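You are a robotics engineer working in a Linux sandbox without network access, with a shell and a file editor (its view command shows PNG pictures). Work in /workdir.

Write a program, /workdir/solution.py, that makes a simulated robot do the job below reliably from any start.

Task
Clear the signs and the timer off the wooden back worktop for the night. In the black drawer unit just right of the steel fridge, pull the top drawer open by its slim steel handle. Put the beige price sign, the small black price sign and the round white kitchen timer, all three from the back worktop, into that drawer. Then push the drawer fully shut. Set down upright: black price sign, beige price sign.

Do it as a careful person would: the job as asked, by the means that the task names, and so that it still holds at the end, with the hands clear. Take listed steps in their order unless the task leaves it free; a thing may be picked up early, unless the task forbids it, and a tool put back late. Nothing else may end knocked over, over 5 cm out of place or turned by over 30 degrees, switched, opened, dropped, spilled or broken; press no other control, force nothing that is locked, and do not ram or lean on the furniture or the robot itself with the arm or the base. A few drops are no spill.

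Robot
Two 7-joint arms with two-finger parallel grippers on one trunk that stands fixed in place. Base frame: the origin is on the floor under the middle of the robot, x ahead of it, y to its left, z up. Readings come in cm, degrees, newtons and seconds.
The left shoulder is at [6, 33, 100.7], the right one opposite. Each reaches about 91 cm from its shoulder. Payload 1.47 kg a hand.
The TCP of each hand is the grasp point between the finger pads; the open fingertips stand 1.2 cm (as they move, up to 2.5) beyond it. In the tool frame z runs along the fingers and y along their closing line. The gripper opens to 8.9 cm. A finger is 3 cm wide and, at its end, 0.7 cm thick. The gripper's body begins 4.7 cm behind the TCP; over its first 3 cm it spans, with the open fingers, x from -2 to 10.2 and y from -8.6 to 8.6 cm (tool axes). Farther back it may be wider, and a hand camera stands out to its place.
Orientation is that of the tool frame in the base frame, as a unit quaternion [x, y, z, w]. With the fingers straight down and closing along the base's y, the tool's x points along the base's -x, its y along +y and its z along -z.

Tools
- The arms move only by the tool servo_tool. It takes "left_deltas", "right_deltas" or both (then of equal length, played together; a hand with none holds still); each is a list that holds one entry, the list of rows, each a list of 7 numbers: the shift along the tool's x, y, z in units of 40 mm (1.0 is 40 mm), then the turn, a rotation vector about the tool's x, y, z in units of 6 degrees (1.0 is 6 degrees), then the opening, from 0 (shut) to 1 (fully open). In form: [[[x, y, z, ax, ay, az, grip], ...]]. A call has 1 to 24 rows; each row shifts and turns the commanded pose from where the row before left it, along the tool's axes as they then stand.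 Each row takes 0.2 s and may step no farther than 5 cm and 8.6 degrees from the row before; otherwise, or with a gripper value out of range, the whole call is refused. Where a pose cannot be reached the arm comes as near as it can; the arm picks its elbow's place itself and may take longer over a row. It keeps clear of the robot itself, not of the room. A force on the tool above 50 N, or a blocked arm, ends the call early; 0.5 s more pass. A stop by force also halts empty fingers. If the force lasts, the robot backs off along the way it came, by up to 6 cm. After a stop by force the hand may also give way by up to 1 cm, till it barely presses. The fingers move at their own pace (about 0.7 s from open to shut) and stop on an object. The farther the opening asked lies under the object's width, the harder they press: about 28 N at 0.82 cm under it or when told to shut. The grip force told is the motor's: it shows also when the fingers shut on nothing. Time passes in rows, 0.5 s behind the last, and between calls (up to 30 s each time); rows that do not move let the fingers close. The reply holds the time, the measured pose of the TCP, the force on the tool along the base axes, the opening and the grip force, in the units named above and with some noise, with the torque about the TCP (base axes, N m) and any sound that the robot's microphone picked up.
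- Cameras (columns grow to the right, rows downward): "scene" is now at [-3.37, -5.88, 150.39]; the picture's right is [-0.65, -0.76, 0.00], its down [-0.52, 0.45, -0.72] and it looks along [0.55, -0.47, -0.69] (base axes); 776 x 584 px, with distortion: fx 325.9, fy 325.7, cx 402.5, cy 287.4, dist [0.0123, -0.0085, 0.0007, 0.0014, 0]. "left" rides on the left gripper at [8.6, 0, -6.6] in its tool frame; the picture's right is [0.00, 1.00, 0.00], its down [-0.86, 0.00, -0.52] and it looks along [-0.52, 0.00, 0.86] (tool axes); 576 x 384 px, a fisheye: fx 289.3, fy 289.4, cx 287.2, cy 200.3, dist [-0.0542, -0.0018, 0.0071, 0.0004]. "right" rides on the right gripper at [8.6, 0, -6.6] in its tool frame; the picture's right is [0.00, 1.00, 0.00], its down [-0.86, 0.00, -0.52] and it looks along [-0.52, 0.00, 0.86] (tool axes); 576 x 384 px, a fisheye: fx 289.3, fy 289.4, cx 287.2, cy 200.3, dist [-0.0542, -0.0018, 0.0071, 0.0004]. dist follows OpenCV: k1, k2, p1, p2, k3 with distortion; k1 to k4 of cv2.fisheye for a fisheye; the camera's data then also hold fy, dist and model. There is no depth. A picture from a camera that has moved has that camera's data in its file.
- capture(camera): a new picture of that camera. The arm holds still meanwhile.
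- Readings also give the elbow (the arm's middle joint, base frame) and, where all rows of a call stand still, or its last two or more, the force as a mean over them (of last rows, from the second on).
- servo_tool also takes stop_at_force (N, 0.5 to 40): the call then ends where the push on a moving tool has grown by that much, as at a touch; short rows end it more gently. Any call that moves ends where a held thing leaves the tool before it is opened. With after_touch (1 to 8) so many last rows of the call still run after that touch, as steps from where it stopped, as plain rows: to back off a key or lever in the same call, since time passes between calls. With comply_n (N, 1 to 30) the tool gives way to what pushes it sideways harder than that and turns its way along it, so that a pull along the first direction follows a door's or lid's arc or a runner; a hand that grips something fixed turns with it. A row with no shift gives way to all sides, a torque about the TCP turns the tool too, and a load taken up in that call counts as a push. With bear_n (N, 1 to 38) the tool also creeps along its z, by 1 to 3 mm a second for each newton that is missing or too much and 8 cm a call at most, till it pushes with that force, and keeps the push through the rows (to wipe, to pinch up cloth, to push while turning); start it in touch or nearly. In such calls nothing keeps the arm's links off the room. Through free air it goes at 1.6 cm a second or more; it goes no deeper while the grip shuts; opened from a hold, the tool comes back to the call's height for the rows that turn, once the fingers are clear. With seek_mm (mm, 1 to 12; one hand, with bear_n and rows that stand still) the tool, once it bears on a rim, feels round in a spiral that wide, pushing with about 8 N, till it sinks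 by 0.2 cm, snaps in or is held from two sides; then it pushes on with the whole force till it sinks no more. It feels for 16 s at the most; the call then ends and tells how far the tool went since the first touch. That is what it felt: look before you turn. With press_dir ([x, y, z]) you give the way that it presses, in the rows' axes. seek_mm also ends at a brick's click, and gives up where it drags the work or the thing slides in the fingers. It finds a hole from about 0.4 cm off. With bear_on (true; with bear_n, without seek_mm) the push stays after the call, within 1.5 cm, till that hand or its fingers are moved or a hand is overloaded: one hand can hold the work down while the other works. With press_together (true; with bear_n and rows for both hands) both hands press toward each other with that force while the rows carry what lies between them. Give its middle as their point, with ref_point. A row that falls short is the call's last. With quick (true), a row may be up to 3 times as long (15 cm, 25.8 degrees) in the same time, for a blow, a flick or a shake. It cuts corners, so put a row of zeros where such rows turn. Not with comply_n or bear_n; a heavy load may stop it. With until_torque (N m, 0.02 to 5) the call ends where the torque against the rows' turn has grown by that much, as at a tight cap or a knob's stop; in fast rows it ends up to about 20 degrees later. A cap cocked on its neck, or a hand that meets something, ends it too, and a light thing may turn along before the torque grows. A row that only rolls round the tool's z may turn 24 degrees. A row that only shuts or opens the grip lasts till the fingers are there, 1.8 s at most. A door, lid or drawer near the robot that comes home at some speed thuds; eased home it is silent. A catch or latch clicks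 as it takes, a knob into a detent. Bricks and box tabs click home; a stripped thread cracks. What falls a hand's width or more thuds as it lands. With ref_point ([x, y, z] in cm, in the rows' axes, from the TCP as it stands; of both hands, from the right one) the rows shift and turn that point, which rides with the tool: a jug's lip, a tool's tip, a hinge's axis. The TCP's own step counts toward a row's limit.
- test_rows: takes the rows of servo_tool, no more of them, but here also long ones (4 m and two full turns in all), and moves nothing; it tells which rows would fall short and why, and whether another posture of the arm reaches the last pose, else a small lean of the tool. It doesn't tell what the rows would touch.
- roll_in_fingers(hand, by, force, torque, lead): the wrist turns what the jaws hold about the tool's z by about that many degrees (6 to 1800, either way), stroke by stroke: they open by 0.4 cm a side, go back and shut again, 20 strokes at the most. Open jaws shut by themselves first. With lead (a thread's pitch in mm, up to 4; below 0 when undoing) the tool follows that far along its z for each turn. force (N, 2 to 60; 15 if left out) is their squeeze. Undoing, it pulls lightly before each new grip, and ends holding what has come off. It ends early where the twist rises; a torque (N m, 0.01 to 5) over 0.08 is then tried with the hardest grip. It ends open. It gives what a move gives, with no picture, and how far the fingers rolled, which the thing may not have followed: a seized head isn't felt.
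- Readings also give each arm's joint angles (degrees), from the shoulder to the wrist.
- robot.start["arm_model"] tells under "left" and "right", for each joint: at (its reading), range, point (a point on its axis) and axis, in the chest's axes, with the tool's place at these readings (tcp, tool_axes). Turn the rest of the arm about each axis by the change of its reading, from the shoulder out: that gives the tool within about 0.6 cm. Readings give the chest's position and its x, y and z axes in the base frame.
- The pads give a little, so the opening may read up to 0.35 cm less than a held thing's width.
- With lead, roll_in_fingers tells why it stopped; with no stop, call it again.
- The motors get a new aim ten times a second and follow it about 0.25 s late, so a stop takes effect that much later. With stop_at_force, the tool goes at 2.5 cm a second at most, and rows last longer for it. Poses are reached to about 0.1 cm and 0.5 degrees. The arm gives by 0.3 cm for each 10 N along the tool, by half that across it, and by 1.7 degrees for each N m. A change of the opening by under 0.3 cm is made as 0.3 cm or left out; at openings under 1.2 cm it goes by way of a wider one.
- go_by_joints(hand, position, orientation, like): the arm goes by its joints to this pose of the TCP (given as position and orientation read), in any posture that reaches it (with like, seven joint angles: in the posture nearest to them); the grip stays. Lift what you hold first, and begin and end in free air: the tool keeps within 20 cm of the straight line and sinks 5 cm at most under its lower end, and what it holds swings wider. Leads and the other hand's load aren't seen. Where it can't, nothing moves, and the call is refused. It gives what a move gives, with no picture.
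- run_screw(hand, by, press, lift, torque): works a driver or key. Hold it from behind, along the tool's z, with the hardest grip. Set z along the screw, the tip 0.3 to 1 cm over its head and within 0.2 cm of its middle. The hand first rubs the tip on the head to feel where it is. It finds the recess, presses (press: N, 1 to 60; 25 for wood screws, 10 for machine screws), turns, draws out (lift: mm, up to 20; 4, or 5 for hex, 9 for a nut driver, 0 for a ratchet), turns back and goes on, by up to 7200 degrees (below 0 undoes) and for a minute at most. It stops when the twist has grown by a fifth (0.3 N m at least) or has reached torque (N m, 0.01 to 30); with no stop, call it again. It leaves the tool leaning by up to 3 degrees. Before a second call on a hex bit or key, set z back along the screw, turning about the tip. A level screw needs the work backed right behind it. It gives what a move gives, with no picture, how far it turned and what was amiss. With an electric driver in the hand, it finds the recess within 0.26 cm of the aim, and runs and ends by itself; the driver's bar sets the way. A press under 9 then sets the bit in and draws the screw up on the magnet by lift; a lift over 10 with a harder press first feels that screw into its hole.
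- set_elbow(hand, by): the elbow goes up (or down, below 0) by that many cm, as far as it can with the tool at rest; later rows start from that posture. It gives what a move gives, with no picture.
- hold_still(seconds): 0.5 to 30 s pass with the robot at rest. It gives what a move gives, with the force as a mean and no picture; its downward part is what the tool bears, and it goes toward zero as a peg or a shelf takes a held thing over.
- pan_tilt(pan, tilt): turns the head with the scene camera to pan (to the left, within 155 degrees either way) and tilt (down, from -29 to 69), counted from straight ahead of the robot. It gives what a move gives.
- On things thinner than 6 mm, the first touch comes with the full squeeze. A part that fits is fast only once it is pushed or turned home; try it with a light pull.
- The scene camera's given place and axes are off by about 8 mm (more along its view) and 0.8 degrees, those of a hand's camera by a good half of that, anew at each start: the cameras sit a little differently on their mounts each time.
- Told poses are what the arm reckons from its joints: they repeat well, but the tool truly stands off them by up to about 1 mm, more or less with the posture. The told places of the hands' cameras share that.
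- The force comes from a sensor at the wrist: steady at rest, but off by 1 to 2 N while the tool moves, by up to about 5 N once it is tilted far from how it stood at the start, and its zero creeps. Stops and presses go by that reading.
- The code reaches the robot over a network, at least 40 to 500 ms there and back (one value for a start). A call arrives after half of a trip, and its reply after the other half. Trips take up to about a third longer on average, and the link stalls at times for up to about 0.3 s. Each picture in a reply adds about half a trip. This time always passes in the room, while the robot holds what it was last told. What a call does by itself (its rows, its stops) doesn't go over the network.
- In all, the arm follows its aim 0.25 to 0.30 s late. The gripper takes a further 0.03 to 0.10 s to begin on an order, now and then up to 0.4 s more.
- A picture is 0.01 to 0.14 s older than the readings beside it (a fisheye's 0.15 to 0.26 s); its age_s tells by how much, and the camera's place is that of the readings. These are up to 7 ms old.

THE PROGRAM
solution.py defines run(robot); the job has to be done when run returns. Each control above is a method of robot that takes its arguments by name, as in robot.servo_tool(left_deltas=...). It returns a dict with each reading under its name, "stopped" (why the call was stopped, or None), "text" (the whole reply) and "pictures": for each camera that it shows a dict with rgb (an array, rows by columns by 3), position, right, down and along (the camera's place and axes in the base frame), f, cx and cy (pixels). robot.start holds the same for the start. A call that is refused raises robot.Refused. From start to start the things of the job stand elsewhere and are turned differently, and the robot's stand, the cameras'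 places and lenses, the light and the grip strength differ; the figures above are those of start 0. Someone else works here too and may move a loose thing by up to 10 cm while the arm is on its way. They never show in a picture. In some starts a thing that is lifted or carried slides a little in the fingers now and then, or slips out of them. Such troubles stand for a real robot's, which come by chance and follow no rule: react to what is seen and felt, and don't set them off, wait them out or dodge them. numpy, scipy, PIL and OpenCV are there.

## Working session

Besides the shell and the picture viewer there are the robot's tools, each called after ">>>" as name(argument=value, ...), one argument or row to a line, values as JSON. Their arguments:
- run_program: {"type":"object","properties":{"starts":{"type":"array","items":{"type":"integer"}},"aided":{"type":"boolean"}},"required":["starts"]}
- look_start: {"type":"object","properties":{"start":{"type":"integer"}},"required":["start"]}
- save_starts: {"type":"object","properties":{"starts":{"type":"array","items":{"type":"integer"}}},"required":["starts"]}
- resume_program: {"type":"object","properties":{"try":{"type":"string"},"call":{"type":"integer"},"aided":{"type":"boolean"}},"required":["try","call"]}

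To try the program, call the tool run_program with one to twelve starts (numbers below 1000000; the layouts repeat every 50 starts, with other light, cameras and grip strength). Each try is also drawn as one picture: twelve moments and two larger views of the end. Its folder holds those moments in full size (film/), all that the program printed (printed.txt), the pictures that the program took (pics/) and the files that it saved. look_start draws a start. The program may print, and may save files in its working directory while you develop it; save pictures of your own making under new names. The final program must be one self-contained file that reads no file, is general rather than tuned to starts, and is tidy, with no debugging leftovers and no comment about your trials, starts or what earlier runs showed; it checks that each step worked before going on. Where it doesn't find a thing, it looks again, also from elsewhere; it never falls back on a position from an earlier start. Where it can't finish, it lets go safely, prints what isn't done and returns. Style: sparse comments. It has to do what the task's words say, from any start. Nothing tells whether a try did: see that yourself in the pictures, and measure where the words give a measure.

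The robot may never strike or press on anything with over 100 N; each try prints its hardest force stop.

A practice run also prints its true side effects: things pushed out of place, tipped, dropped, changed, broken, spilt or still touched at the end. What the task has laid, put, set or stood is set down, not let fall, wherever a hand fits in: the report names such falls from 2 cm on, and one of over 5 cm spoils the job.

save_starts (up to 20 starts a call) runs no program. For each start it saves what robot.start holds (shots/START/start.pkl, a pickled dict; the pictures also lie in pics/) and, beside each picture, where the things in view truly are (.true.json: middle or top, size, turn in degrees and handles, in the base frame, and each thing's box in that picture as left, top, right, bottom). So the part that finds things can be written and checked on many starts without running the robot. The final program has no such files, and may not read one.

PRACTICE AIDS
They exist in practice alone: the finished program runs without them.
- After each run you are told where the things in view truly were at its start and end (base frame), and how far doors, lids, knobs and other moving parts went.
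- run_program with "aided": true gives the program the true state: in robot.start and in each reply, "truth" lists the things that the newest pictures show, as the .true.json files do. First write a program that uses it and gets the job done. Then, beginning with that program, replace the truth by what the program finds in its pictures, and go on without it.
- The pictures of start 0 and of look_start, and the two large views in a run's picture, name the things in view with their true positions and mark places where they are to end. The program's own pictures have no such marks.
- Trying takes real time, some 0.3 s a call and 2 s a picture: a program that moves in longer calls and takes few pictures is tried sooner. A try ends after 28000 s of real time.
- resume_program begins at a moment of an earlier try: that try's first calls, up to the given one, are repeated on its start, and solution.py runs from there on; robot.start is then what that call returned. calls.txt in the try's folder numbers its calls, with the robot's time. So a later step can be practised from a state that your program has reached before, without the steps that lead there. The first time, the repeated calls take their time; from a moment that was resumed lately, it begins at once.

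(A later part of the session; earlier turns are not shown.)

View /workdir/pics/a.png

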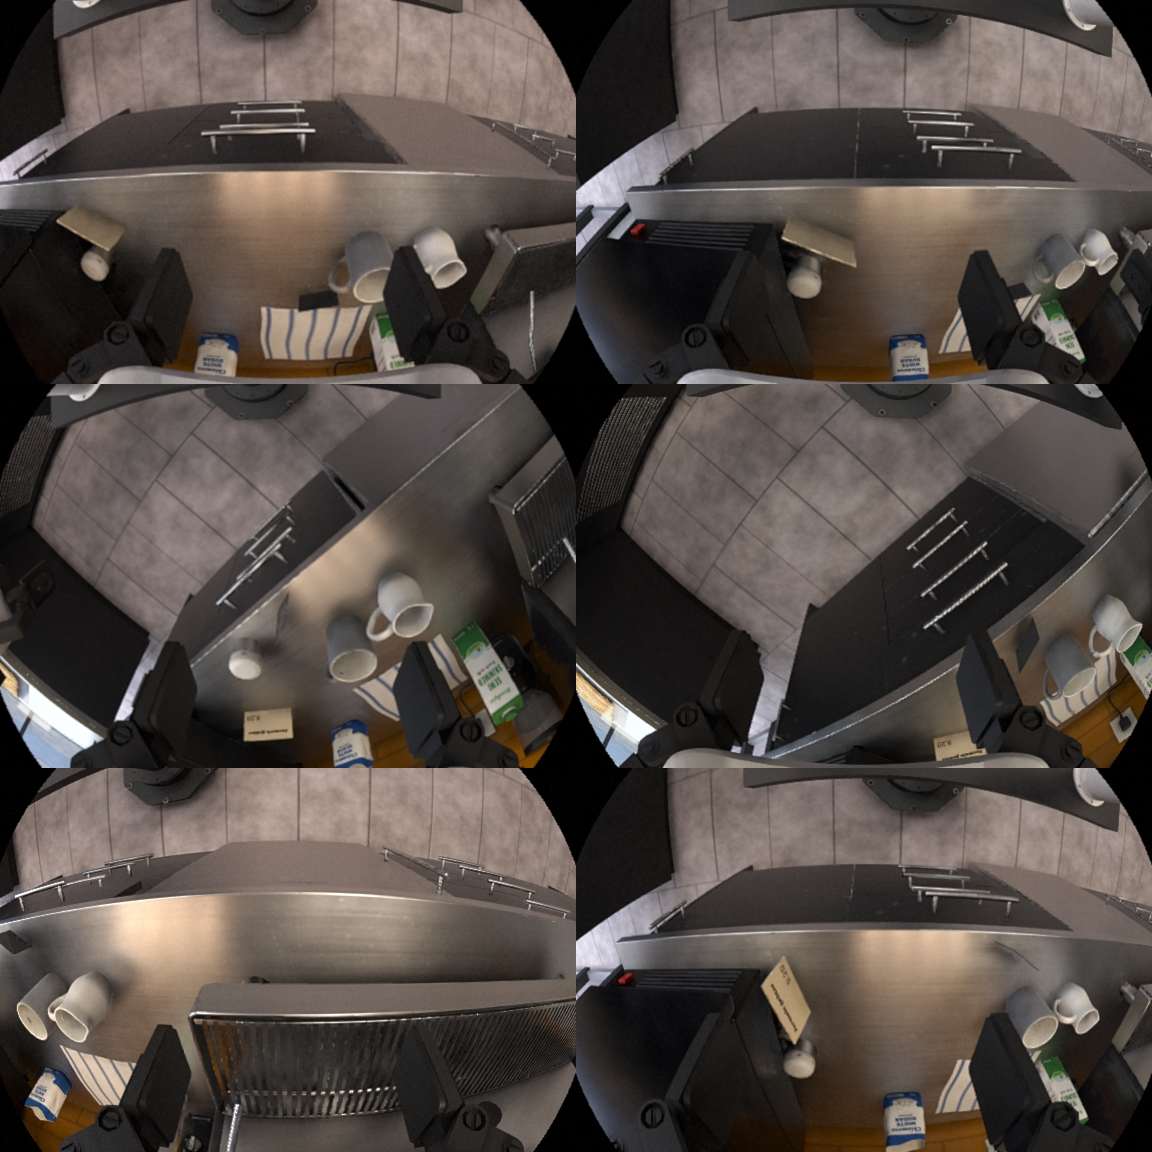

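View /workdir/pics/b.png

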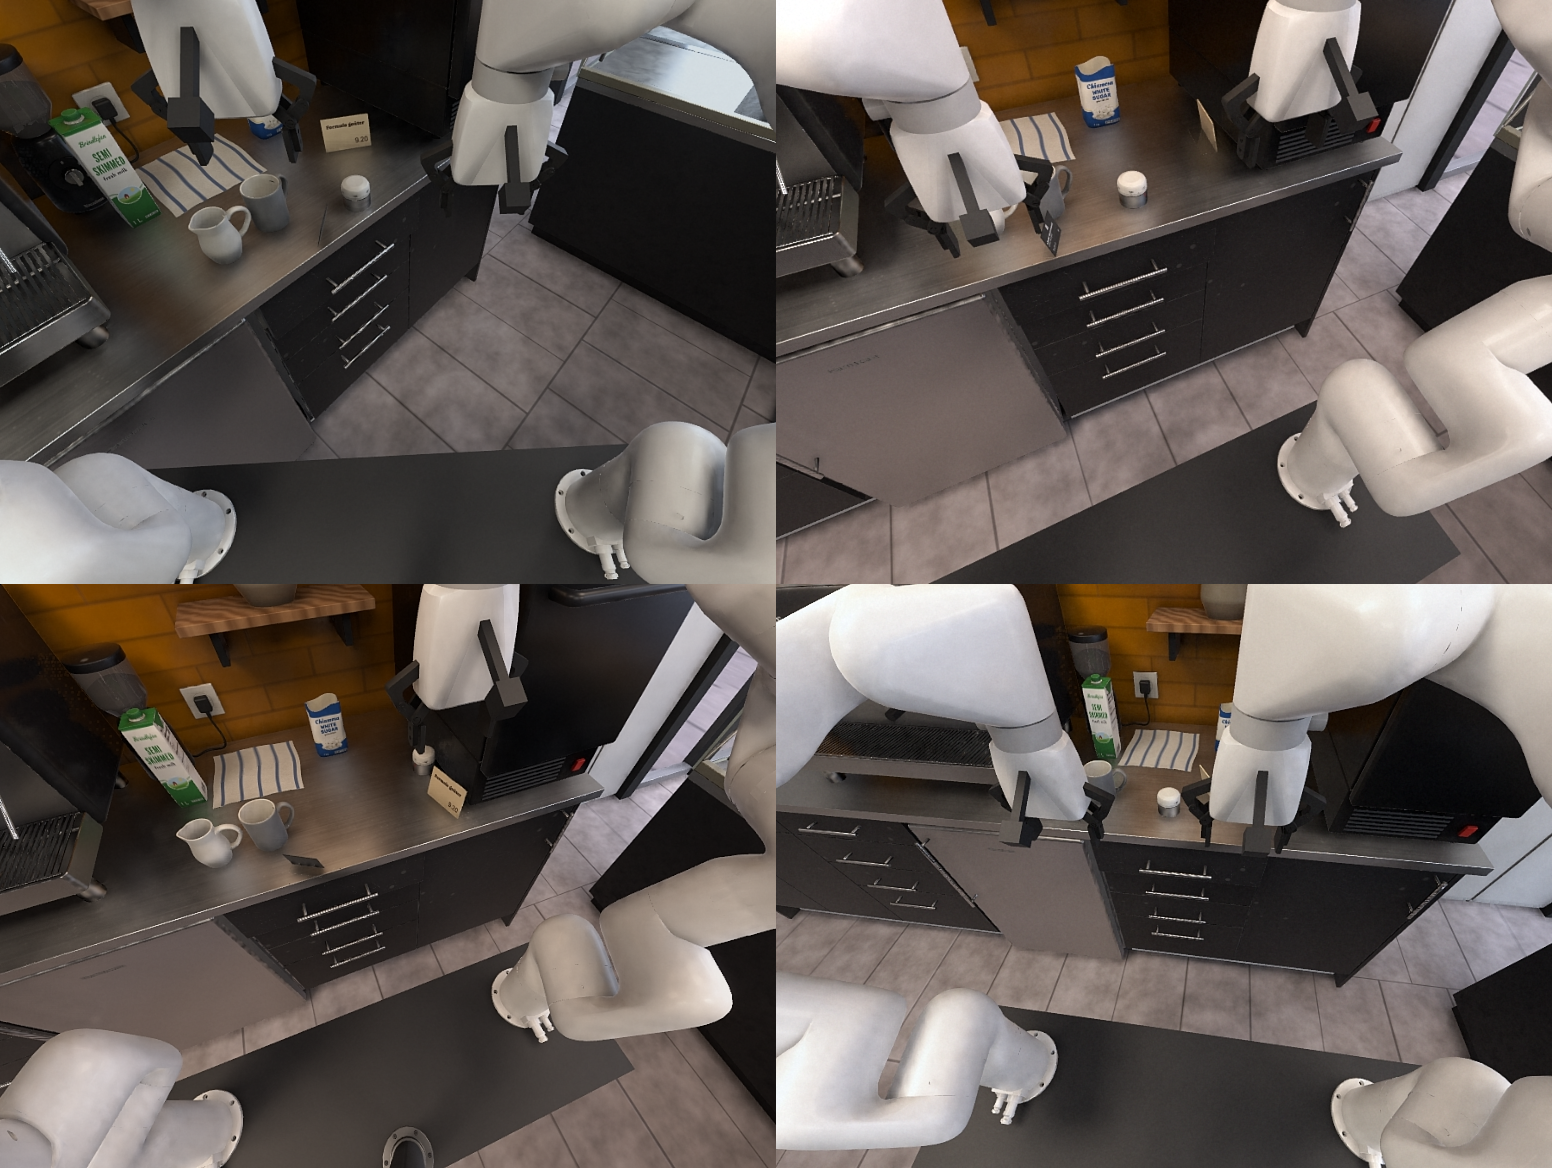

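```bash
mkdir -p /workdir/dev && cd /workdir && cat > dev/base.py <<'E'
import numpy as np, cv2
from scipy.spatial.transform import Rotation as Rot

def unit(v):
    v = np.asarray(v, float)
    return v / np.linalg.norm(v)

def rotz(deg):
    return Rot.from_euler('z', deg, degrees=True).as_matrix()

def rotv(v):
    return Rot.from_rotvec(np.asarray(v,float), degrees=True).as_matrix()

DOWN = np.diag([-1., 1., -1.])

class Cam:
    def __init__(s, d):
        s.d = d
        s.rgb = d.get('rgb')
        s.p = np.array(d['position'], float)
        R = np.array([d['right'], d['down'], d['along']], float)
        u, _, vt = np.linalg.svd(R)
        s.R = u @ vt
        s.f = np.array([d['f'], d.get('fy', d['f'])]); s.c = np.array([d['cx'], d['cy']])
        s.k = np.array(d['dist'], float); s.fish = d['model'] == 'fisheye'
    def project(s, P):
        q = (np.asarray(P, float) - s.p) @ s.R.T
        x, y, z = q[..., 0], q[..., 1], q[..., 2]
        k = s.k
        if s.fish:
            r = np.hypot(x, y) + 1e-9
            t = np.arctan2(r, z); t2 = t * t
            g = t * (1 + t2 * (k[0] + t2 * (k[1] + t2 * (k[2] + t2 * k[3])))) / r
            u, v = x * g, y * g
        else:
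            z = np.maximum(z, 1e-3); x = x / z; y = y / z
            r2 = np.minimum(x * x + y * y, 4); g = 1 + r2 * (k[0] + r2 * (k[1] + r2 * k[4]))
            u = x * g + 2 * k[2] * x * y + k[3] * (r2 + 2 * x * x)
            v = y * g + k[2] * (r2 + 2 * y * y) + 2 * k[3] * x * y
        return np.stack([u, v], -1) * s.f + s.c
    def rays(s, uv):
        uv = np.asarray(uv, float); n = (uv - s.c) / s.f; k = s.k
        if s.fish:
            r = np.linalg.norm(n, axis=-1) + 1e-9; t = r.copy()
            for _ in range(8):
                t2 = t * t; t = r / (1 + t2 * (k[0] + t2 * (k[1] + t2 * (k[2] + t2 * k[3]))))
            q = np.concatenate([n * (np.sin(t) / r)[..., None], np.cos(t)[..., None]], -1)
        else:
            x, y = n[..., 0], n[..., 1]
            for _ in range(8):
                r2 = x * x + y * y; g = 1 + r2 * (k[0] + r2 * (k[1] + r2 * k[4]))
                x, y = (n[..., 0] - 2 * k[2] * x * y - k[3] * (r2 + 2 * x * x)) / g, (n[..., 1] - k[2] * (r2 + 2 * y * y) - 2 * k[3] * x * y) / g
            q = np.stack([x, y, np.ones_like(x)], -1); q /= np.linalg.norm(q, axis=-1, keepdims=True)
        return q @ s.R
    def on_z(s, uv, z):
        d = s.rays(uv)
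        return s.p + d * ((z - s.p[2]) / d[..., 2])[..., None]

class Bot:
    def __init__(s, robot):
        s.r = robot; s.last = robot.start; s.grip = {'left': 1., 'right': 1.}
    def pose(s, h):
        return np.array(s.last[h + '_position'], float), Rot.from_quat(s.last[h + '_orientation']).as_matrix()
    def rows(s, h, way, grip=None, step=4., turn=8.):
        p, R = s.pose(h); g = s.grip[h] if grip is None else grip; rows = []
        for P, Q in way:
            P = np.asarray(P, float)
            rv = Rot.from_matrix(R.T @ Q).as_rotvec(degrees=True)
            n = max(1, int(np.ceil(max(np.linalg.norm(P - p) / step, np.linalg.norm(rv) / turn))))
            d = (P - p) / n
            for i in range(n):
                rows.append([*(R.T @ d / 4), *(rv / n / 6), g]); R = R @ rotv(rv / n)
            p = P
        return [[float(x) for x in r] for r in rows]
    def move(s, h, way, grip=None, step=4., turn=8., **kw):
        rows = s.rows(h, way, grip, step, turn)
        if grip is not None: s.grip[h] = grip
        for i in range(0, len(rows), 24):
            s.last = s.r.servo_tool(**{h + '_deltas': [rows[i:i + 24]]}, **kw)
            if s.last['stopped']: print('STOPPED', s.last['stopped']); break
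        p, R = s.pose(h)
        print(h, 't', s.last['time_s'], 'err', np.round(p - way[-1][0], 2), round(np.degrees(Rot.from_matrix(R.T @ way[-1][1]).magnitude()), 1), 'q', s.last[h + '_joint angles'], 'F', s.last[h + '_wrist_force'], 'w', s.last[h + '_grip_width'], list(s.last.get('pictures', {})))
        return s.last
E
cat > solution.py <<'E'
import sys; sys.path.insert(0,'/workdir/dev')
from base import *
import time
def run(robot):
    b=Bot(robot)
    T={t['name']:t for t in robot.start['truth']}
    print(list(T))
    r=robot.capture(camera='right'); print(r['text'], r.keys())
    b.move('left',[([25,40,120],DOWN)])
    print(b.last['text'])
    b.move('right',[([40,-5,115],DOWN)])
    robot.capture(camera='right')
    for pan,tilt in [(0,30),(-30,20),(30,20),(-70,40),(70,40),(0,69),(-130,40),(130,40),(0,0)]:
        r=robot.pan_tilt(pan=pan,tilt=tilt); print(list(r.get('pictures',{})))
        robot.capture(camera='scene')
    c=np.array(T['beige price sign']['centre'])
    for off,yaw in [([-8,0,10],0),([0,0,10],0),([0,4,10],-80),([0,4,10],-40)]:
        b.move('right',[(c+off,rotz(yaw)@DOWN)])
        robot.capture(camera='right')
    c=np.array(T['price sign']['centre'])
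    for off,yaw in [([-3,0,12],0),([0,0,9],-32),([0,0,9],-100),([0,0,9],50)]:
        b.move('right',[(c+off,rotz(yaw)@DOWN)])
        robot.capture(camera='right')
E
```

```text
(no output)
```

>>> run_program(
  starts=[4],
  aided=true,
)

```text
start 4: the program ran to its end; ended at 41 s after 38 calls; force stops 0; side effects: none; picture: runs/004_start4/film.png
truly, at the start (base frame, cm): top right back counter drawer middle [73.5, 14.0, 78.8], slid to 3.0 (shut 0.0, open 47.5); kitchen timer middle [62.9, -19.0, 92.7], turned 125.0 degrees; price sign middle [72.9, 3.1, 93.9], turned -32.0 degrees; beige price sign middle [57.9, -4.1, 95.0], turned -100.0 degrees; oven door middle [55.1, -41.0, 122.9], turned to 0.0 degrees (shut 0.0, open 88.0); dial middle [62.9, -19.0, 95.8], turned to 0.0 degrees (shut 0.0, open 355.0); mug middle [67.0, 17.8, 95.7], turned -70.0 degrees; milk jug middle [65.0, 29.8, 96.0], turned -90.0 degrees
truly, at the end (base frame, cm): top right back counter drawer middle [73.5, 14.0, 78.8], slid to 3.0 (shut 0.0, open 47.5); kitchen timer middle [62.9, -19.0, 92.7], turned 125.0 degrees; price sign middle [72.9, 3.1, 93.9], turned -32.0 degrees; beige price sign middle [57.9, -4.1, 95.0], turned -100.0 degrees; mug middle [67.0, 17.8, 95.7], turned -70.0 degrees; dial middle [62.9, -19.0, 95.8], turned to 0.0 degrees (shut 0.0, open 355.0); milk jug middle [65.0, 29.8, 96.0], turned -90.0 degrees; bag of sugar middle [97.0, 2.0, 97.9], turned -90.0 degrees; right espresso machine steam knob middle [60.6, 60.5, 129.2], turned to 0.0 degrees (shut 0.0, open 90.0); dish cloth middle [95.2, 24.8, 91.1], its own corners [[83.0, 37.3, 91.3], [82.5, 13.5, 91.1], [106.6, 12.8, 91.1], [107.1, 36.7, 91.1]], 100%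 lying open
truly, parts that move: top right back counter drawer slides from 0 (shut) to 475 (open) mm: 30 at the start, 30 to 30 on the way, 30 at the end; oven door turns from 0 (shut) to 88 (open) degrees: 0 at the start, 0 to 0 on the way, 0 at the end; dial turns from 0 (shut) to 355 (open) degrees: 0 at the start, 0 to 0 on the way, 0 at the end; right espresso machine steam knob turns from 0 (shut) to 90 (open) degrees: 0 at the start, 0 to 0 on the way, 0 at the end; oven time dial turns from 0 (shut) to 180 (open) degrees: 0 at the start, 0 to 0 on the way, 0 at the end
['top right back counter drawer', 'kitchen timer', 'price sign', 'beige price sign', 'oven door', 'dial', 'mug', 'milk jug']
taken dict_keys(['stopped', 'text', 'taken', 'truth', 'pictures'])
left t 2.4 err [-0.05  0.05 -0.01] 0.3 q [56.3, -59.1, -23.9, 110.8, -24.6, 123.3, -150.5] F [-0.2, 0.0, 0.4] w 8.89 []
time_s: 2.4
left_position: [24.95, 40.05, 119.99]
left_orientation: [-0.001, 1.0, -0.001, 0.002]
left_wrist_force: [-0.2, 0.0, 0.4]
left_torque: [0.0, -0.04, 0.02]
left_grip_width: 8.89
left_gripper_force: 0.0
left_joint angles: [56.3, -59.1, -23.9, 110.8, -24.6, 123.3, -150.5]
left_elbow: [-4.8, 53.1, 119.9]
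right_position: [36.27, -14.65, 124.23]
right_orientation: [0.0, 1.0, 0.0, 0.001]
right_wrist_force: [-0.1, 0.1, -0.2]
right_torque: [0.0, -0.02, 0.0]
right_grip_width: 8.89
right_gripper_force: 0.2
right_joint angles: [67.8, -16.5, -26.8, 84.9, -7.8, 109.6, -140.7]
right_elbow: [6.7, -37.39, 130.06]
left joints allow a turn about the tool's z of: [80.0, -360.0]
chest position: [0.01, 0.01, 100.7]
chest axes: [[1.0, 0.0001, 0.0], [-0.0001, 1.0, 0.0], [0.0, 0.0, 1.0]]
head pan, tilt: [-2.6, 50.4]
right t 3.9 err [-0.02 -0.06 -0.03] 0.1 q [68.1, -5.8, -26.4, 92.5, -2.7, 92.7, -138.3] F [0.0, -0.2, 0.5] w 8.89 []
[]
[]
[]
[]
[]
[]
[]
[]
[]
right t 29.1 err [-0.09  0.17  0.08] 0.1 q [60.7, 10.4, -30.3, 92.0, 5.3, 78.9, -150.2] F [-0.1, 0.2, -0.2] w 8.89 []
right t 30.6 err [ 0.08 -0.04  0.  ] 0.0 q [51.2, 27.7, -32.3, 70.2, 14.4, 86.0, -159.0] F [0.4, 0.1, 0.3] w 8.89 []
right t 34.4 err [ 0.06 -0.09 -0.09] 0.1 q [56.9, 35.7, -42.0, 61.4, 23.0, 90.5, -79.2] F [-0.1, 0.2, 0.2] w 8.89 []
right t 36.3 err [ 0.01 -0.02  0.05] 0.2 q [54.1, 34.1, -36.3, 61.7, 19.4, 89.6, -117.2] F [0.2, 0.2, 0.0] w 8.89 []
right t 37.8 err [-7.94 -2.15 -0.63] 26.2 q [37.2, 53.4, -25.8, 24.1, 21.1, 104.5, -127.3] F [0.3, -0.1, 0.3] w 8.89 []
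right t 38.8 err [-10.89  -2.12   2.23] 5.8 q [37.0, 53.6, -25.7, 23.8, 21.1, 104.5, -127.2] F [-0.3, -0.2, 0.2] w 8.89 []
right t 39.9 err [-10.83  -2.15   2.14] 72.3 q [36.9, 53.8, -25.6, 23.5, 21.1, 104.6, -125.7] F [0.0, -0.2, 0.4] w 8.89 []
right t 41.1 err [-10.7   -2.24   2.04] 76.1 q [36.1, 52.8, -21.5, 25.2, 17.7, 103.5, -126.9] F [0.0, 0.1, 0.1] w 8.89 []
```

```bash
cd /workdir; cat runs/004_start4/calls.txt | cut -c1-200 | head -50; ls runs/004_start4 runs/004_start4/pics | grep -v json | tr '\n' ' '; cat > dev/mont.py <<'E'
import sys,cv2,numpy as np
def mont(files,out,cols=2,scale=1.0):
    ims=[cv2.imread(f) if isinstance(f,str) else f for f in files]
    ims=[cv2.resize(i,None,fx=scale,fy=scale,interpolation=cv2.INTER_CUBIC if scale>1 else cv2.INTER_AREA) for i in ims]
    H=max(i.shape[0] for i in ims);W=max(i.shape[1] for i in ims)
    rows=-(-len(ims)//cols);M=np.zeros((rows*H,cols*W,3),np.uint8)
    for k,i in enumerate(ims): M[k//cols*H:k//cols*H+i.shape[0],k%cols*W:k%cols*W+i.shape[1]]=i
    cv2.imwrite(out,M)
if __name__=='__main__': mont(sys.argv[4:],sys.argv[1],int(sys.argv[2]),float(sys.argv[3]))
E
python3 dev/mont.py pics/a.png 3 0.7 $(ls runs/004_start4/pics/*scene.png | tail -9); python3 dev/mont.py pics/b.png 2 1.3 $(ls runs/004_start4/pics/*right.png | tail -9 | head -6)
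```

```text
1 0.1 s capture
2 2.4 s servo_tool
3 3.9 s servo_tool
4 4.0 s capture
5 5.4 s pan_tilt
6 5.5 s capture
7 7.1 s pan_tilt
8 7.2 s capture
9 9.1 s pan_tilt
10 9.2 s capture
11 11.6 s pan_tilt
12 11.8 s capture
13 14.6 s pan_tilt
14 14.7 s capture
15 16.7 s pan_tilt
16 16.8 s capture
17 19.5 s pan_tilt
18 19.6 s capture
19 23.9 s pan_tilt
20 24.0 s capture
21 26.7 s pan_tilt
22 26.8 s capture
23 29.1 s servo_tool
24 29.2 s capture
25 30.6 s servo_tool
26 30.7 s capture
27 34.4 s servo_tool
28 34.6 s capture
29 36.3 s servo_tool
30 36.4 s capture
31 37.8 s servo_tool
32 37.9 s capture
33 38.8 s servo_tool
34 39.0 s capture
35 39.9 s servo_tool
36 40.0 s capture
37 41.1 s servo_tool
38 41.2 s capture
runs/004_start4: calls.txt film film.png pics printed.txt solution.py  runs/004_start4/pics: 000_left.png 000_right.png 000_scene.png 001_right.png 004_right.png 007_scene.png 009_scene.png 011_scene.png 013_scene.png 015_scene.png 017_scene.png 019_scene.png 021_scene.png 023_scene.png 025_right.png 027_right.png 030_right.png 032_right.png 034_right.png 036_right.png 039_right.png 041_right.png 
```

View /workdir/pics/a.png

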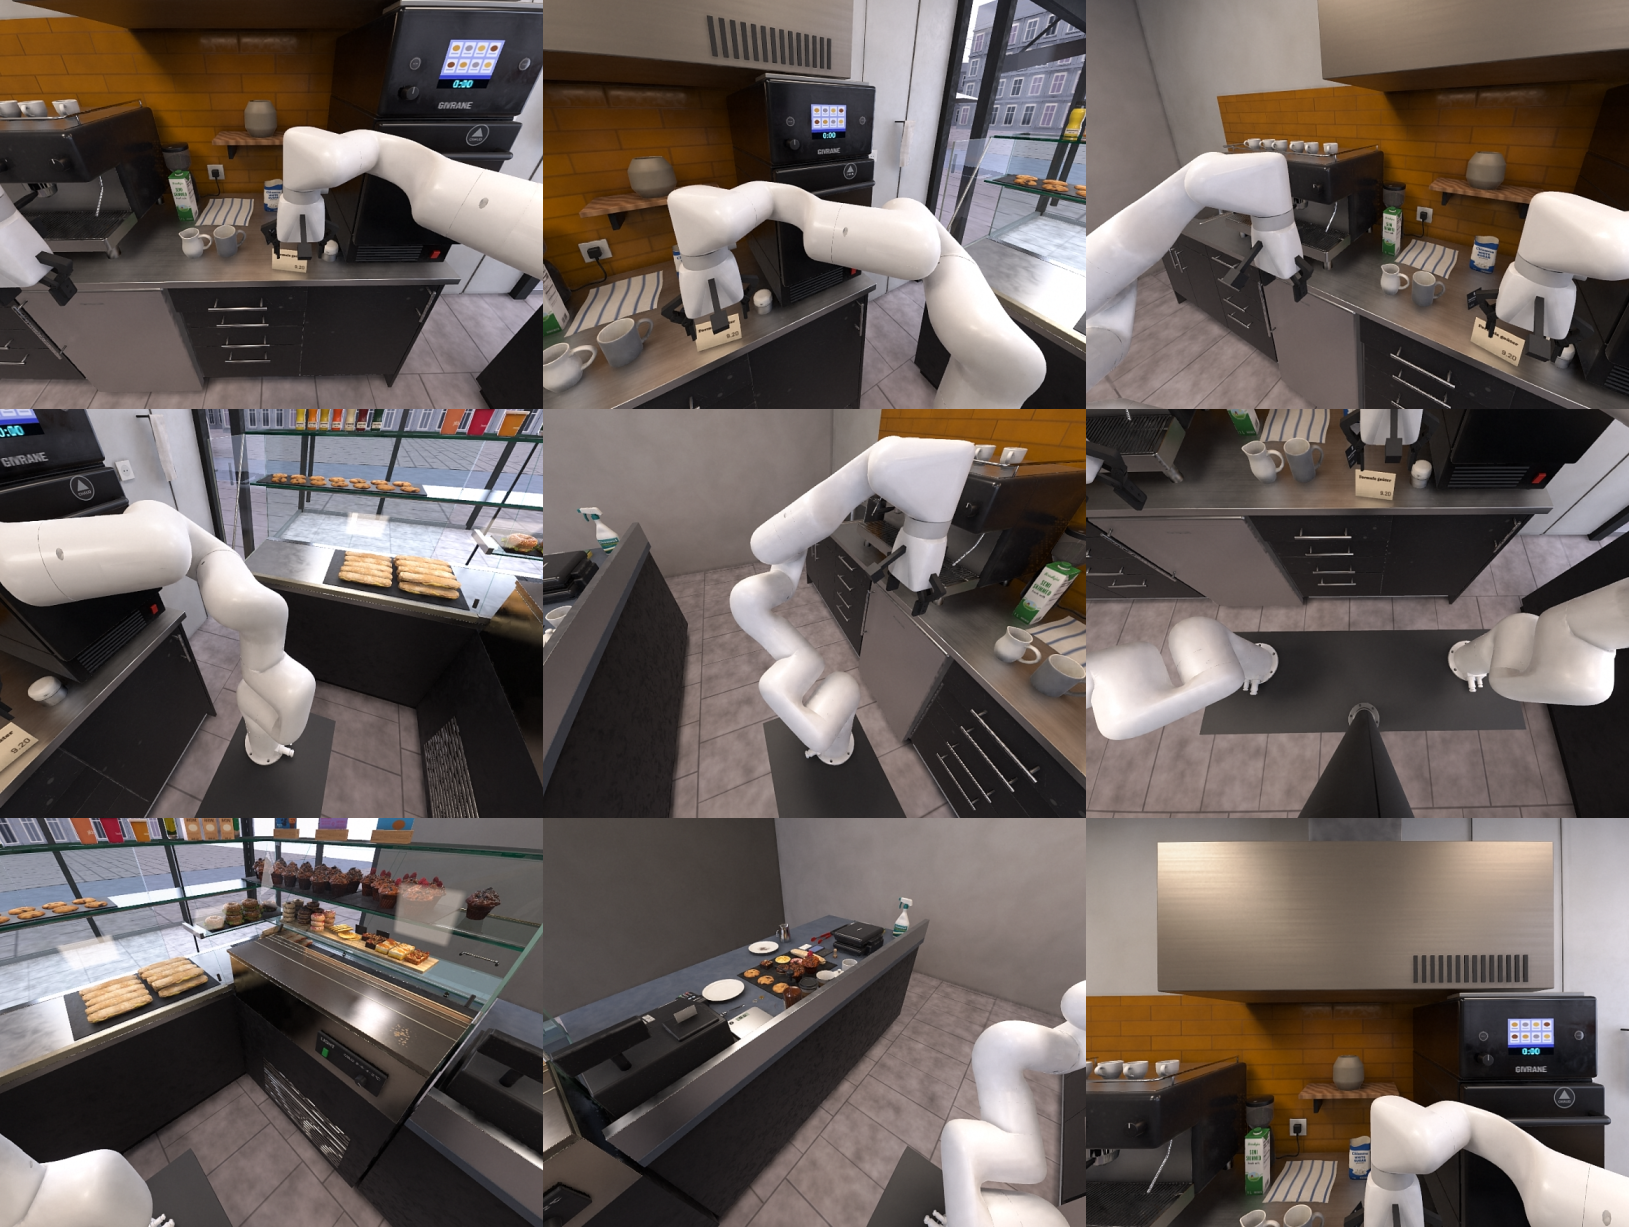

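View /workdir/pics/b.png

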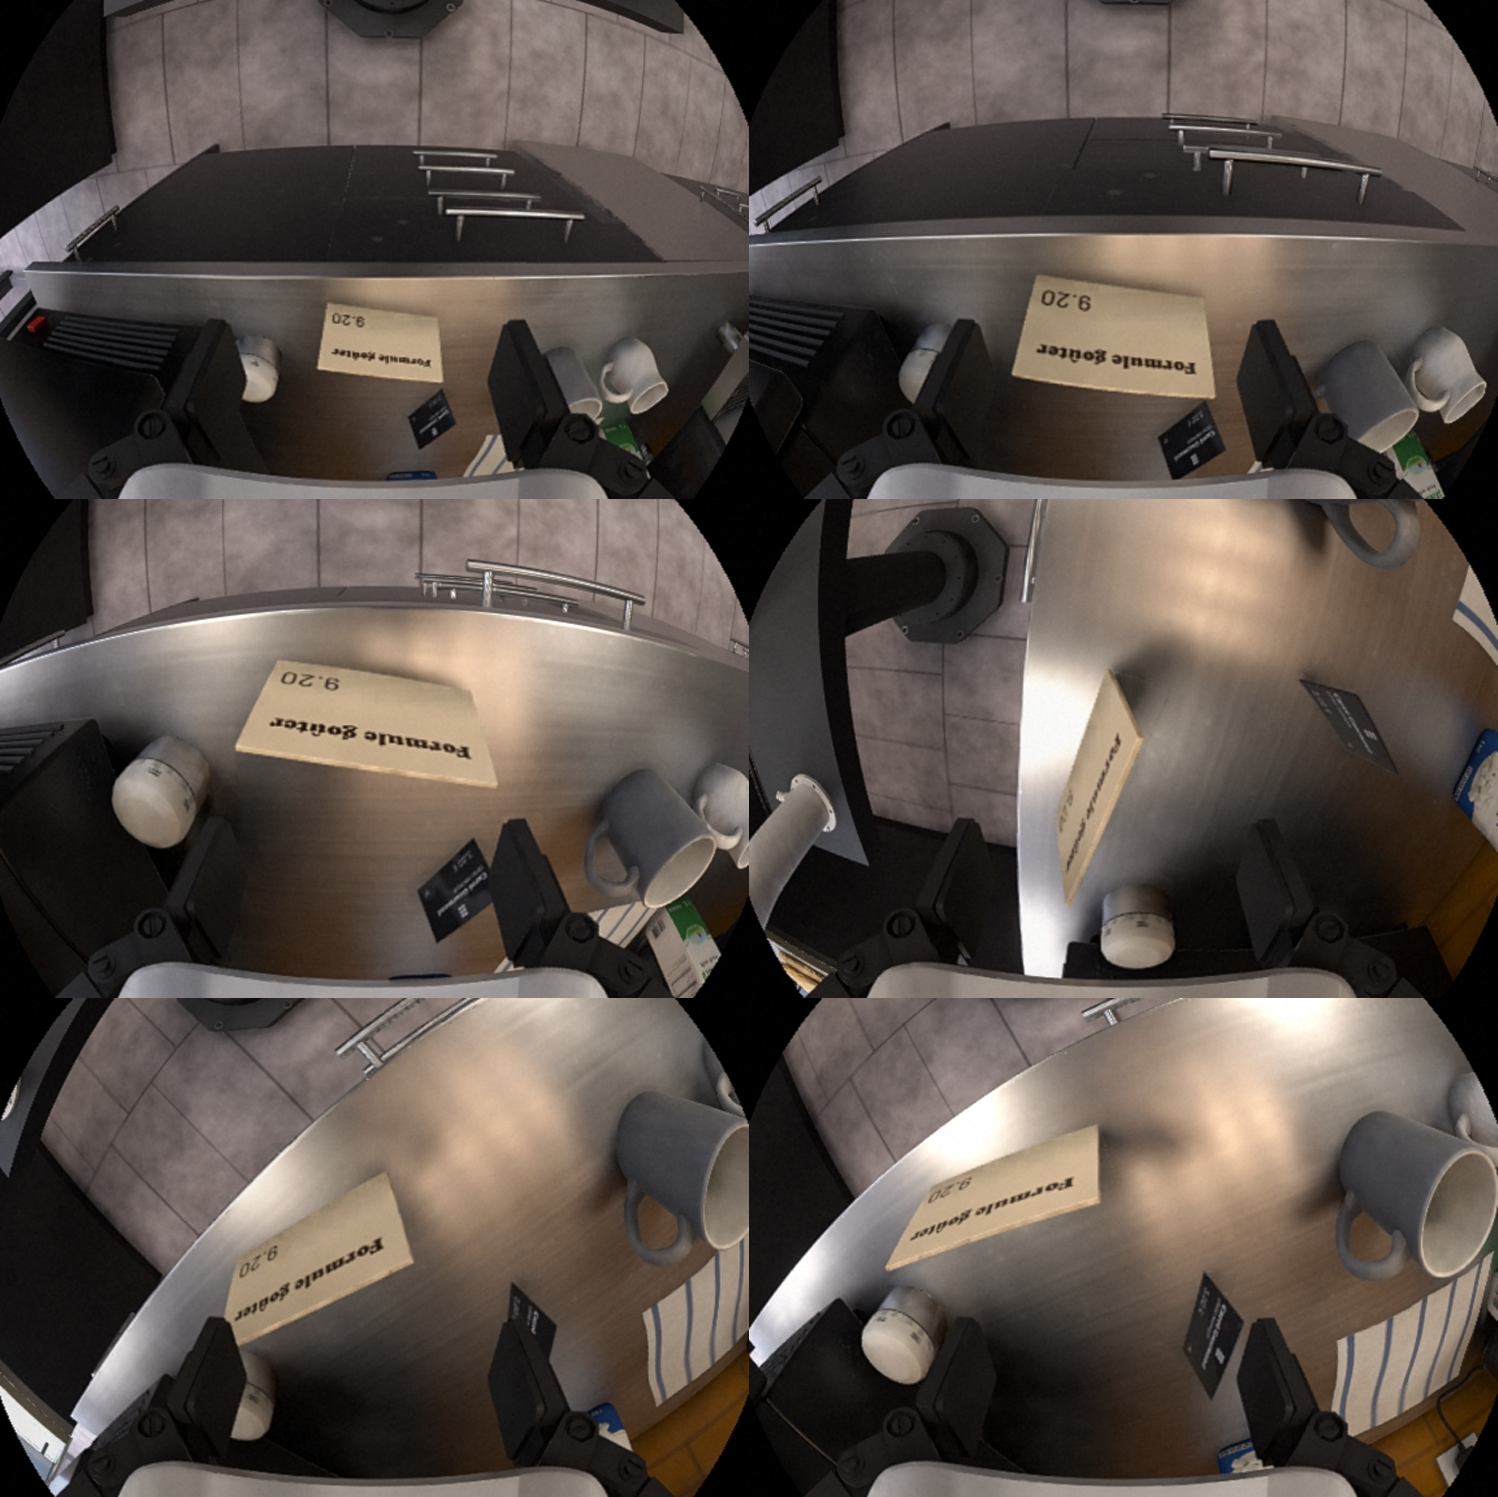

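```bash
cd /workdir; cat > dev/truth.py <<'E'
import json,pickle,numpy as np
def load(i):
    th={}
    for c in ['scene','right','left']:
        for t in json.load(open(f'/workdir/shots/{i}/pics/000_{c}.true.json'))['things']: th[t['name']]=t
    s=pickle.load(open(f'/workdir/shots/{i}/start.pkl','rb'))
    return s,th
def frame(th):
    d=th['top right back counter drawer']
    a=np.array(d['axis'][:2],float); a/=np.linalg.norm(a)
    yaw=np.degrees(np.arctan2(-a[1],-a[0]))
    h=np.array(d['handles'][0]); o=h[:2]-a*d['now']
    return o,yaw
E
cat > dev/t1.py <<'E'
from truth import *
for i in range(30):
    s,th=load(i); o,yaw=frame(th)
    out=f'{i:2d} {yaw:4.0f}'
    for n in ['top right back counter drawer','kitchen timer','price sign','beige price sign']:
        c=np.array(th[n]['handles'][0][:2] if 'handles' in th[n] else th[n]['centre'][:2])
        out+=' | '
        for sh in ([6,33],[6,-33]):
            d=c-sh; out+=f'{np.linalg.norm(d):4.0f}'
            if 'sign' in n:
                az=np.degrees(np.arctan2(d[1],d[0])); out+=f"({(th[n]['yaw']-az+180)%360-180:4.0f})"
    print(out)
    if 'mug' in th:
        X=np.array([np.cos(np.radians(yaw)),np.sin(np.radians(yaw))]);Y=np.array([-X[1],X[0]])
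        #print([ (np.round([(np.array(th[n]['centre'][:2])-o)@X,(np.array(th[n]['centre'][:2])-o)@Y],1),th[n]['yaw']-yaw) for n in ['mug','milk jug'] if n in th])
E
cd dev; python3 t1.py; python3 - <<'E'
from truth import *
for i in range(30):
    s,th=load(i); o,yaw=frame(th)
    X=np.array([np.cos(np.radians(yaw)),np.sin(np.radians(yaw))]);Y=np.array([-X[1],X[0]])
    l=[ (n,np.round([(np.array(th[n]['centre'][:2])-o)@X,(np.array(th[n]['centre'][:2])-o)@Y],1).tolist(),round(th[n]['yaw']-yaw),th[n]['size']) for n in ['mug','milk jug'] if n in th]
    if l and i<14: print(i,l)
E
```

```text
 0  -45 |   74  46 |   91  37 |   88( -92)  56(-140) |  101( 161)  63( 122)
 1   -0 |   48  53 |   86  58 |   68( 119)  81(  67) |   75( 114)  48(  54)
 2   -0 |   58  68 |   92  72 |   81( -86)  80(-134) |   95( -75)  87(-117)
 3   -0 |   52  67 |   86  80 |   77( 110)  73(  58) |   68( 178)  64( 118)
 4   -0 |   47  64 |   77  59 |   73(  -8)  76( -60) |   64( -64)  59(-129)
 5   -0 |   50  71 |   75  85 |   65( -81)  70(-139) |   77( 106)  73(  54)
 6   -0 |   55  74 |   66  69 |   82(  16)  84( -31) |   84(  99)  79(  51)
 7   -0 |   55  54 |   97  69 |   89( -21)  80( -66) |   77(-117)  52(-175)
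 8   -0 |   49  60 |   95  85 |   75( 147)  62(  91) |   82(  72)  83(  25)
 9  -45 |   79  46 |  103  56 |  110( -98)  83(-135) |  104( -10)  67( -48)
10   -0 |   52  67 |   81  74 |   86(-126)  86(-171) |   65(-101)  64(-163)
11   -0 |   52  67 |   77  63 |   70(-173)  86( 138) |   84( 140)  83(  94)
12   -0 |   54  64 |   83  71 |   70( -93)  85(-142) |   77(-120)  75(-171)
13   -0 |   55  74 |   69  67 |   65(-170)  77( 135) |   86(-106)  87(-151)
14   -0 |   54  64 |   77  73 |   65(-111)  79(-164) |   71( 106)  85(  57)
15   -0 |   55  74 |   84  88 |   60( -39)  79( -94) |   69( -20)  77( -74)
16   -0 |   52  67 |   81  69 |   75(  16)  70( -38) |   86(  20)  90( -24)
17   45 |   57  64 |   66  73 |   55(-164)  69( 132) |   88( -61)  95(-104)
18   -0 |   69  51 |   83  62 |   66(  12)  62( -50) |  111(  38)  77(   2)
19  -45 |   74  46 |  109  58 |   98( 117)  70(  75) |   93( -17)  42( -57)
20   -0 |   52  67 |   83  87 |   57(  76)  70(  15) |   65( 180)  65( 119)
21   -0 |   49  60 |   75  66 |   75(-113)  80(-164) |   56( 172)  68( 108)
22  -45 |   69  44 |  101  60 |   76( -80)  54(-138) |   89( -79)  40(-121)
23   -0 |   47  46 |   92  62 |   49(  97)  52(  16) |   83(-109)  46(-162)
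24   -0 |   54  64 |   69  68 |   81(  15)  87( -31) |   84( -63)  72(-113)
25   -0 |   54  64 |   65  77 |   56(  48)  91(   1) |   74(  52)  76(   0)
26   -0 |   47  64 |   77  68 |   74(  69)  83(  20) |   85( -73)  77(-121)
27   -0 |   49  60 |   93  77 |   70(-160)  52( 136) |   80( -85)  68(-137)
28  -45 |   74  42 |   87  39 |   97(  72)  43(  38) |  114( 157)  60( 130)
29   -0 |   49  60 |   89  71 |   51( -87)  73(-148) |   81(   8)  78( -41)
1 [('mug', [15.0, 17.1], -70, [11.6, 7.8, 9.5]), ('milk jug', [13.0, 29.1], -90, [11.5, 7.5, 10.0])]
3 [('mug', [15.0, 5.8], -70, [11.6, 7.8, 9.5]), ('milk jug', [13.0, 17.9], -90, [11.5, 7.5, 10.0])]
4 [('mug', [15.0, 3.8], -70, [11.6, 7.8, 9.5]), ('milk jug', [13.0, 15.8], -90, [11.5, 7.5, 10.0])]
8 [('mug', [20.5, 14.0], -70, [11.6, 7.8, 9.5])]
```

```bash
cd /workdir && cat >> dev/base.py <<'E'

def skew(a):
    return np.array([[0, -a[2], a[1]], [a[2], 0, -a[0]], [-a[1], a[0], 0.]])

class Arm:
    def __init__(s, start, h):
        m = start['arm_model'][h]
        C = np.array(start['chest axes']).T; c = np.array(start['chest position'])
        ax = np.array(m['axis']) @ C.T; ax /= np.linalg.norm(ax, axis=1)[:, None]
        pt = np.array(m['point']) @ C.T + c
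        tcp = C @ m['tcp'] + c; T = C @ np.array(m['tool_axes']).T
        for i in range(6, -1, -1):
            R = rotv(-m['at'][i] * ax[i])
            ax[i + 1:] = ax[i + 1:] @ R.T; pt[i + 1:] = (pt[i + 1:] - pt[i]) @ R.T + pt[i]
            tcp = R @ (tcp - pt[i]) + pt[i]; T = R @ T
        s.ax, s.pt, s.tcp, s.T = ax, pt, tcp, Rot.from_matrix(T).as_matrix()
        s.lo, s.hi = np.array(m['range']).T
        s.K = np.array([skew(a) for a in ax]); s.K2 = s.K @ s.K
    def links(s, q):
        q = np.radians(np.atleast_2d(q)); n = len(q)
        R = np.broadcast_to(np.eye(3), (n, 3, 3)); t = np.zeros((n, 3)); Rs = []; ts = []
        for i in range(7):
            E = np.eye(3) + np.sin(q[:, i])[:, None, None] * s.K[i] + (1 - np.cos(q[:, i]))[:, None, None] * s.K2[i]
            R2 = R @ E; t = t + (R - R2) @ s.pt[i]; R = R2
            Rs.append(R); ts.append(t)
        return np.stack(Rs, 1), np.stack(ts, 1)
    def fk(s, q):
        R, t = s.links(q)
        return R[:, 6] @ s.tcp + t[:, 6], R[:, 6] @ s.T
    def ik(s, P, Q, q, its=40):
        q = np.array(np.atleast_2d(q), float)
        for _ in range(its):
            R, t = s.links(q); p = R[:, 6] @ s.tcp + t[:, 6]
            e = np.concatenate([P - p, 25 * Rot.from_matrix(Q @ (R[:, 6] @ s.T).transpose(0, 2, 1)).as_rotvec()], 1)
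            a = np.einsum('nkij,kj->nki', R, s.ax); o = np.einsum('nkij,kj->nki', R, s.pt) + t
            J = np.concatenate([np.cross(a, p[:, None] - o), 25 * a], 2)
            en = np.linalg.norm(e, axis=1)
            if en.max() < .01: break
            d = (J @ np.linalg.solve(J.transpose(0, 2, 1) @ J + (1 + 3 * en)[:, None, None] * np.eye(6), e[..., None]))[..., 0]
            q = np.clip(q + np.degrees(d), s.lo + 3, s.hi - 3)
        return q, en

def tool(az, pitch, roll=0):
    return rotz(az) @ rotv([0, -(90 - pitch), 0]) @ DOWN @ rotz(roll)
E
cd dev; python3 - <<'E'
from base import *
from truth import *
np.set_printoptions(precision=2,suppress=True,linewidth=150)
for i in (4,0):
  s,th=load(i)
  for h in ('left','right'):
    A=Arm(s,h); print(h,'\n',np.hstack([A.ax,A.pt]),A.tcp,A.T.ravel())
s,th=load(4);A=Arm(s,'right')
print(A.fk([56.9, 35.7, -42.0, 61.4, 23.0, 90.5, -79.2]))
print(tool(0,45))
E
```

```text
left 
 [[  0.     0.    -1.     6.01  33.01 100.7 ]
 [ -0.     1.     0.     6.01  33.01 100.7 ]
 [ -0.    -0.    -1.     6.01  33.01 130.  ]
 [ -0.     1.     0.    11.26  33.01 130.  ]
 [ -0.     0.    -1.     3.52  33.01 164.26]
 [  0.     1.     0.     3.52  33.01 164.26]
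 [ -0.     0.    -1.    -4.07  33.01 173.96]] [ -4.08  33.   188.94] [-1. -0.  0.  0. -1. -0.  0. -0.  1.]
right 
 [[  0.     0.     1.     6.01 -32.99 100.7 ]
 [ -0.     1.     0.     6.01 -32.99 100.7 ]
 [  0.    -0.     1.     6.01 -32.99 130.01]
 [ -0.     1.    -0.    11.26 -32.98 130.  ]
 [  0.    -0.     1.     3.52 -32.99 164.26]
 [ -0.     1.     0.     3.52 -32.99 164.26]
 [ -0.    -0.     1.    -4.07 -32.99 173.96]] [ -4.06 -32.98 188.94] [-1. -0. -0.  0. -1. -0. -0. -0.  1.]
left 
 [[  0.     0.    -1.     5.98  33.   100.69]
 [ -0.     1.     0.     5.98  33.   100.69]
 [  0.    -0.    -1.     5.98  33.   129.99]
 [ -0.     1.    -0.    11.23  33.   130.  ]
 [ -0.    -0.    -1.     3.49  33.01 164.24]
 [ -0.     1.    -0.     3.49  33.01 164.24]
 [ -0.    -0.    -1.    -4.11  33.   173.93]] [ -4.11  33.01 188.91] [-1.  0.  0. -0. -1.  0.  0.  0.  1.]
right 
 [[  0.     0.     1.     6.   -33.   100.69]
 [ -0.     1.     0.     6.   -33.   100.69]
 [  0.     0.     1.     6.   -32.99 129.99]
 [ -0.     1.    -0.    11.25 -33.   129.98]
 [ -0.     0.     1.     3.49 -33.   164.23]
 [ -0.     1.    -0.     3.49 -33.   164.23]
 [ -0.    -0.     1.    -4.1  -33.   173.94]] [ -4.1  -33.01 188.92] [-1.  0. -0. -0. -1. -0. -0. -0.  1.]
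(array([[ 57.95,  -0.19, 104.93]]), array([[[-0.18,  0.98, -0.  ],
        [ 0.98,  0.18, -0.  ],
        [ 0.  , -0.  , -1.  ]]]))
[[-0.71  0.    0.71]
 [ 0.    1.    0.  ]
 [-0.71  0.   -0.71]]
```

```bash
cd /workdir && cat > solution.py <<'E'
import sys; sys.path.insert(0,'/workdir/dev')
from base import *
import time
def run(robot):
    b=Bot(robot)
    A={h:Arm(robot.start,h) for h in ('left','right')}
    def goq(h,q):
        p,R=A[h].fk(q); t=b.last['time_s']
        try:
            b.last=robot.go_by_joints(hand=h,position=p[0].tolist(),orientation=Rot.from_matrix(R[0]).as_quat().tolist(),like=[float(x) for x in q])
            print('goq',np.round(q,1),'->',b.last[h+'_joint angles'],round(b.last['time_s']-t,1),b.last['stopped'],np.round(b.pose(h)[0]-p[0],2))
        except robot.Refused as e: print('refused',e)
    def sol(h,P,Q,q):
        q,e=A[h].ik(np.array(P,float),Q,q,100); print('ik err',e); return q[0]
    h='right'
    q=sol(h,[45,-10,112],DOWN,[30,10,0,90,0,80,-150]); goq(h,q); print(b.last['text'])
    robot.capture(camera='scene')
    for k in range(3):
        b.move(h,[([45,-10,112],DOWN)])
    b.move(h,[([45,-10,108],DOWN)],step=.5)
    b.move(h,[([45,0,112],DOWN)],step=2)
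    q=sol(h,[45,-10,112],DOWN,[-10,20,50,90,-10,80,-150]); goq(h,q)
    for k in range(2):
        b.move(h,[([45,-10,112],DOWN)])
    b.move(h,[([45,-10,108],DOWN)],step=.5)
    b.move(h,[([45,0,112],DOWN)],step=2)
    print(robot.test_rows(right_deltas=[[[0,0,1,0,0,0,1]]])['text'])
    # look at the signs from behind: camera on the far side
    q=sol(h,[62,-4,108],tool(28,70,180),[30,30,0,60,0,80,0]); goq(h,q); robot.capture(camera=h)
    q=sol(h,[70,3,104],tool(28,55,180),q); goq(h,q); robot.capture(camera=h)
    q=sol(h,[73,1,102],tool(28,55,140),q); goq(h,q); robot.capture(camera=h)
    q=sol(h,[60,-4,106],tool(28,80,180),q); goq(h,q); robot.capture(camera=h)
    q=sol(h,[40,-20,115],tool(28,80,180),q); goq(h,q); robot.capture(camera='scene')
    h='left'
    H=np.array([49,14,80.5]); Q=tool(0,45,-90)
    q=sol(h,[35,14,100],Q,[20,20,0,100,0,60,-90]); goq(h,q); robot.capture(camera=h)
    b.move(h,[(H-Q[:,2]*6,Q)],grip=.45); robot.capture(camera=h); robot.capture(camera='scene')
    b.move(h,[(H,Q)],step=1,stop_at_force=10); robot.capture(camera=h); robot.capture(camera='scene')
    b.move(h,[(H,Q)],grip=0); print(b.last['text'])
    for x in (44,39,34,29,26):
        b.move(h,[([x,14,80.5],Q)],step=1,stop_at_force=35)
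    robot.capture(camera='scene')
    b.move(h,[b.pose(h)],grip=.45)
    p=b.pose(h)[0]
    b.move(h,[(p-Q[:,2]*10,Q)]); robot.capture(camera=h)
    b.move(h,[([25,14,105],Q),([40,14,105],DOWN)]); robot.capture(camera=h)
    b.move(h,[([45,14,100],DOWN)]); robot.capture(camera=h)
    b.move(h,[([38,14,98],rotz(-90)@DOWN)]); robot.capture(camera=h)
    b.move(h,[([30,45,110],DOWN)]); robot.capture(camera='scene')
E
```

```text
(no output)
```

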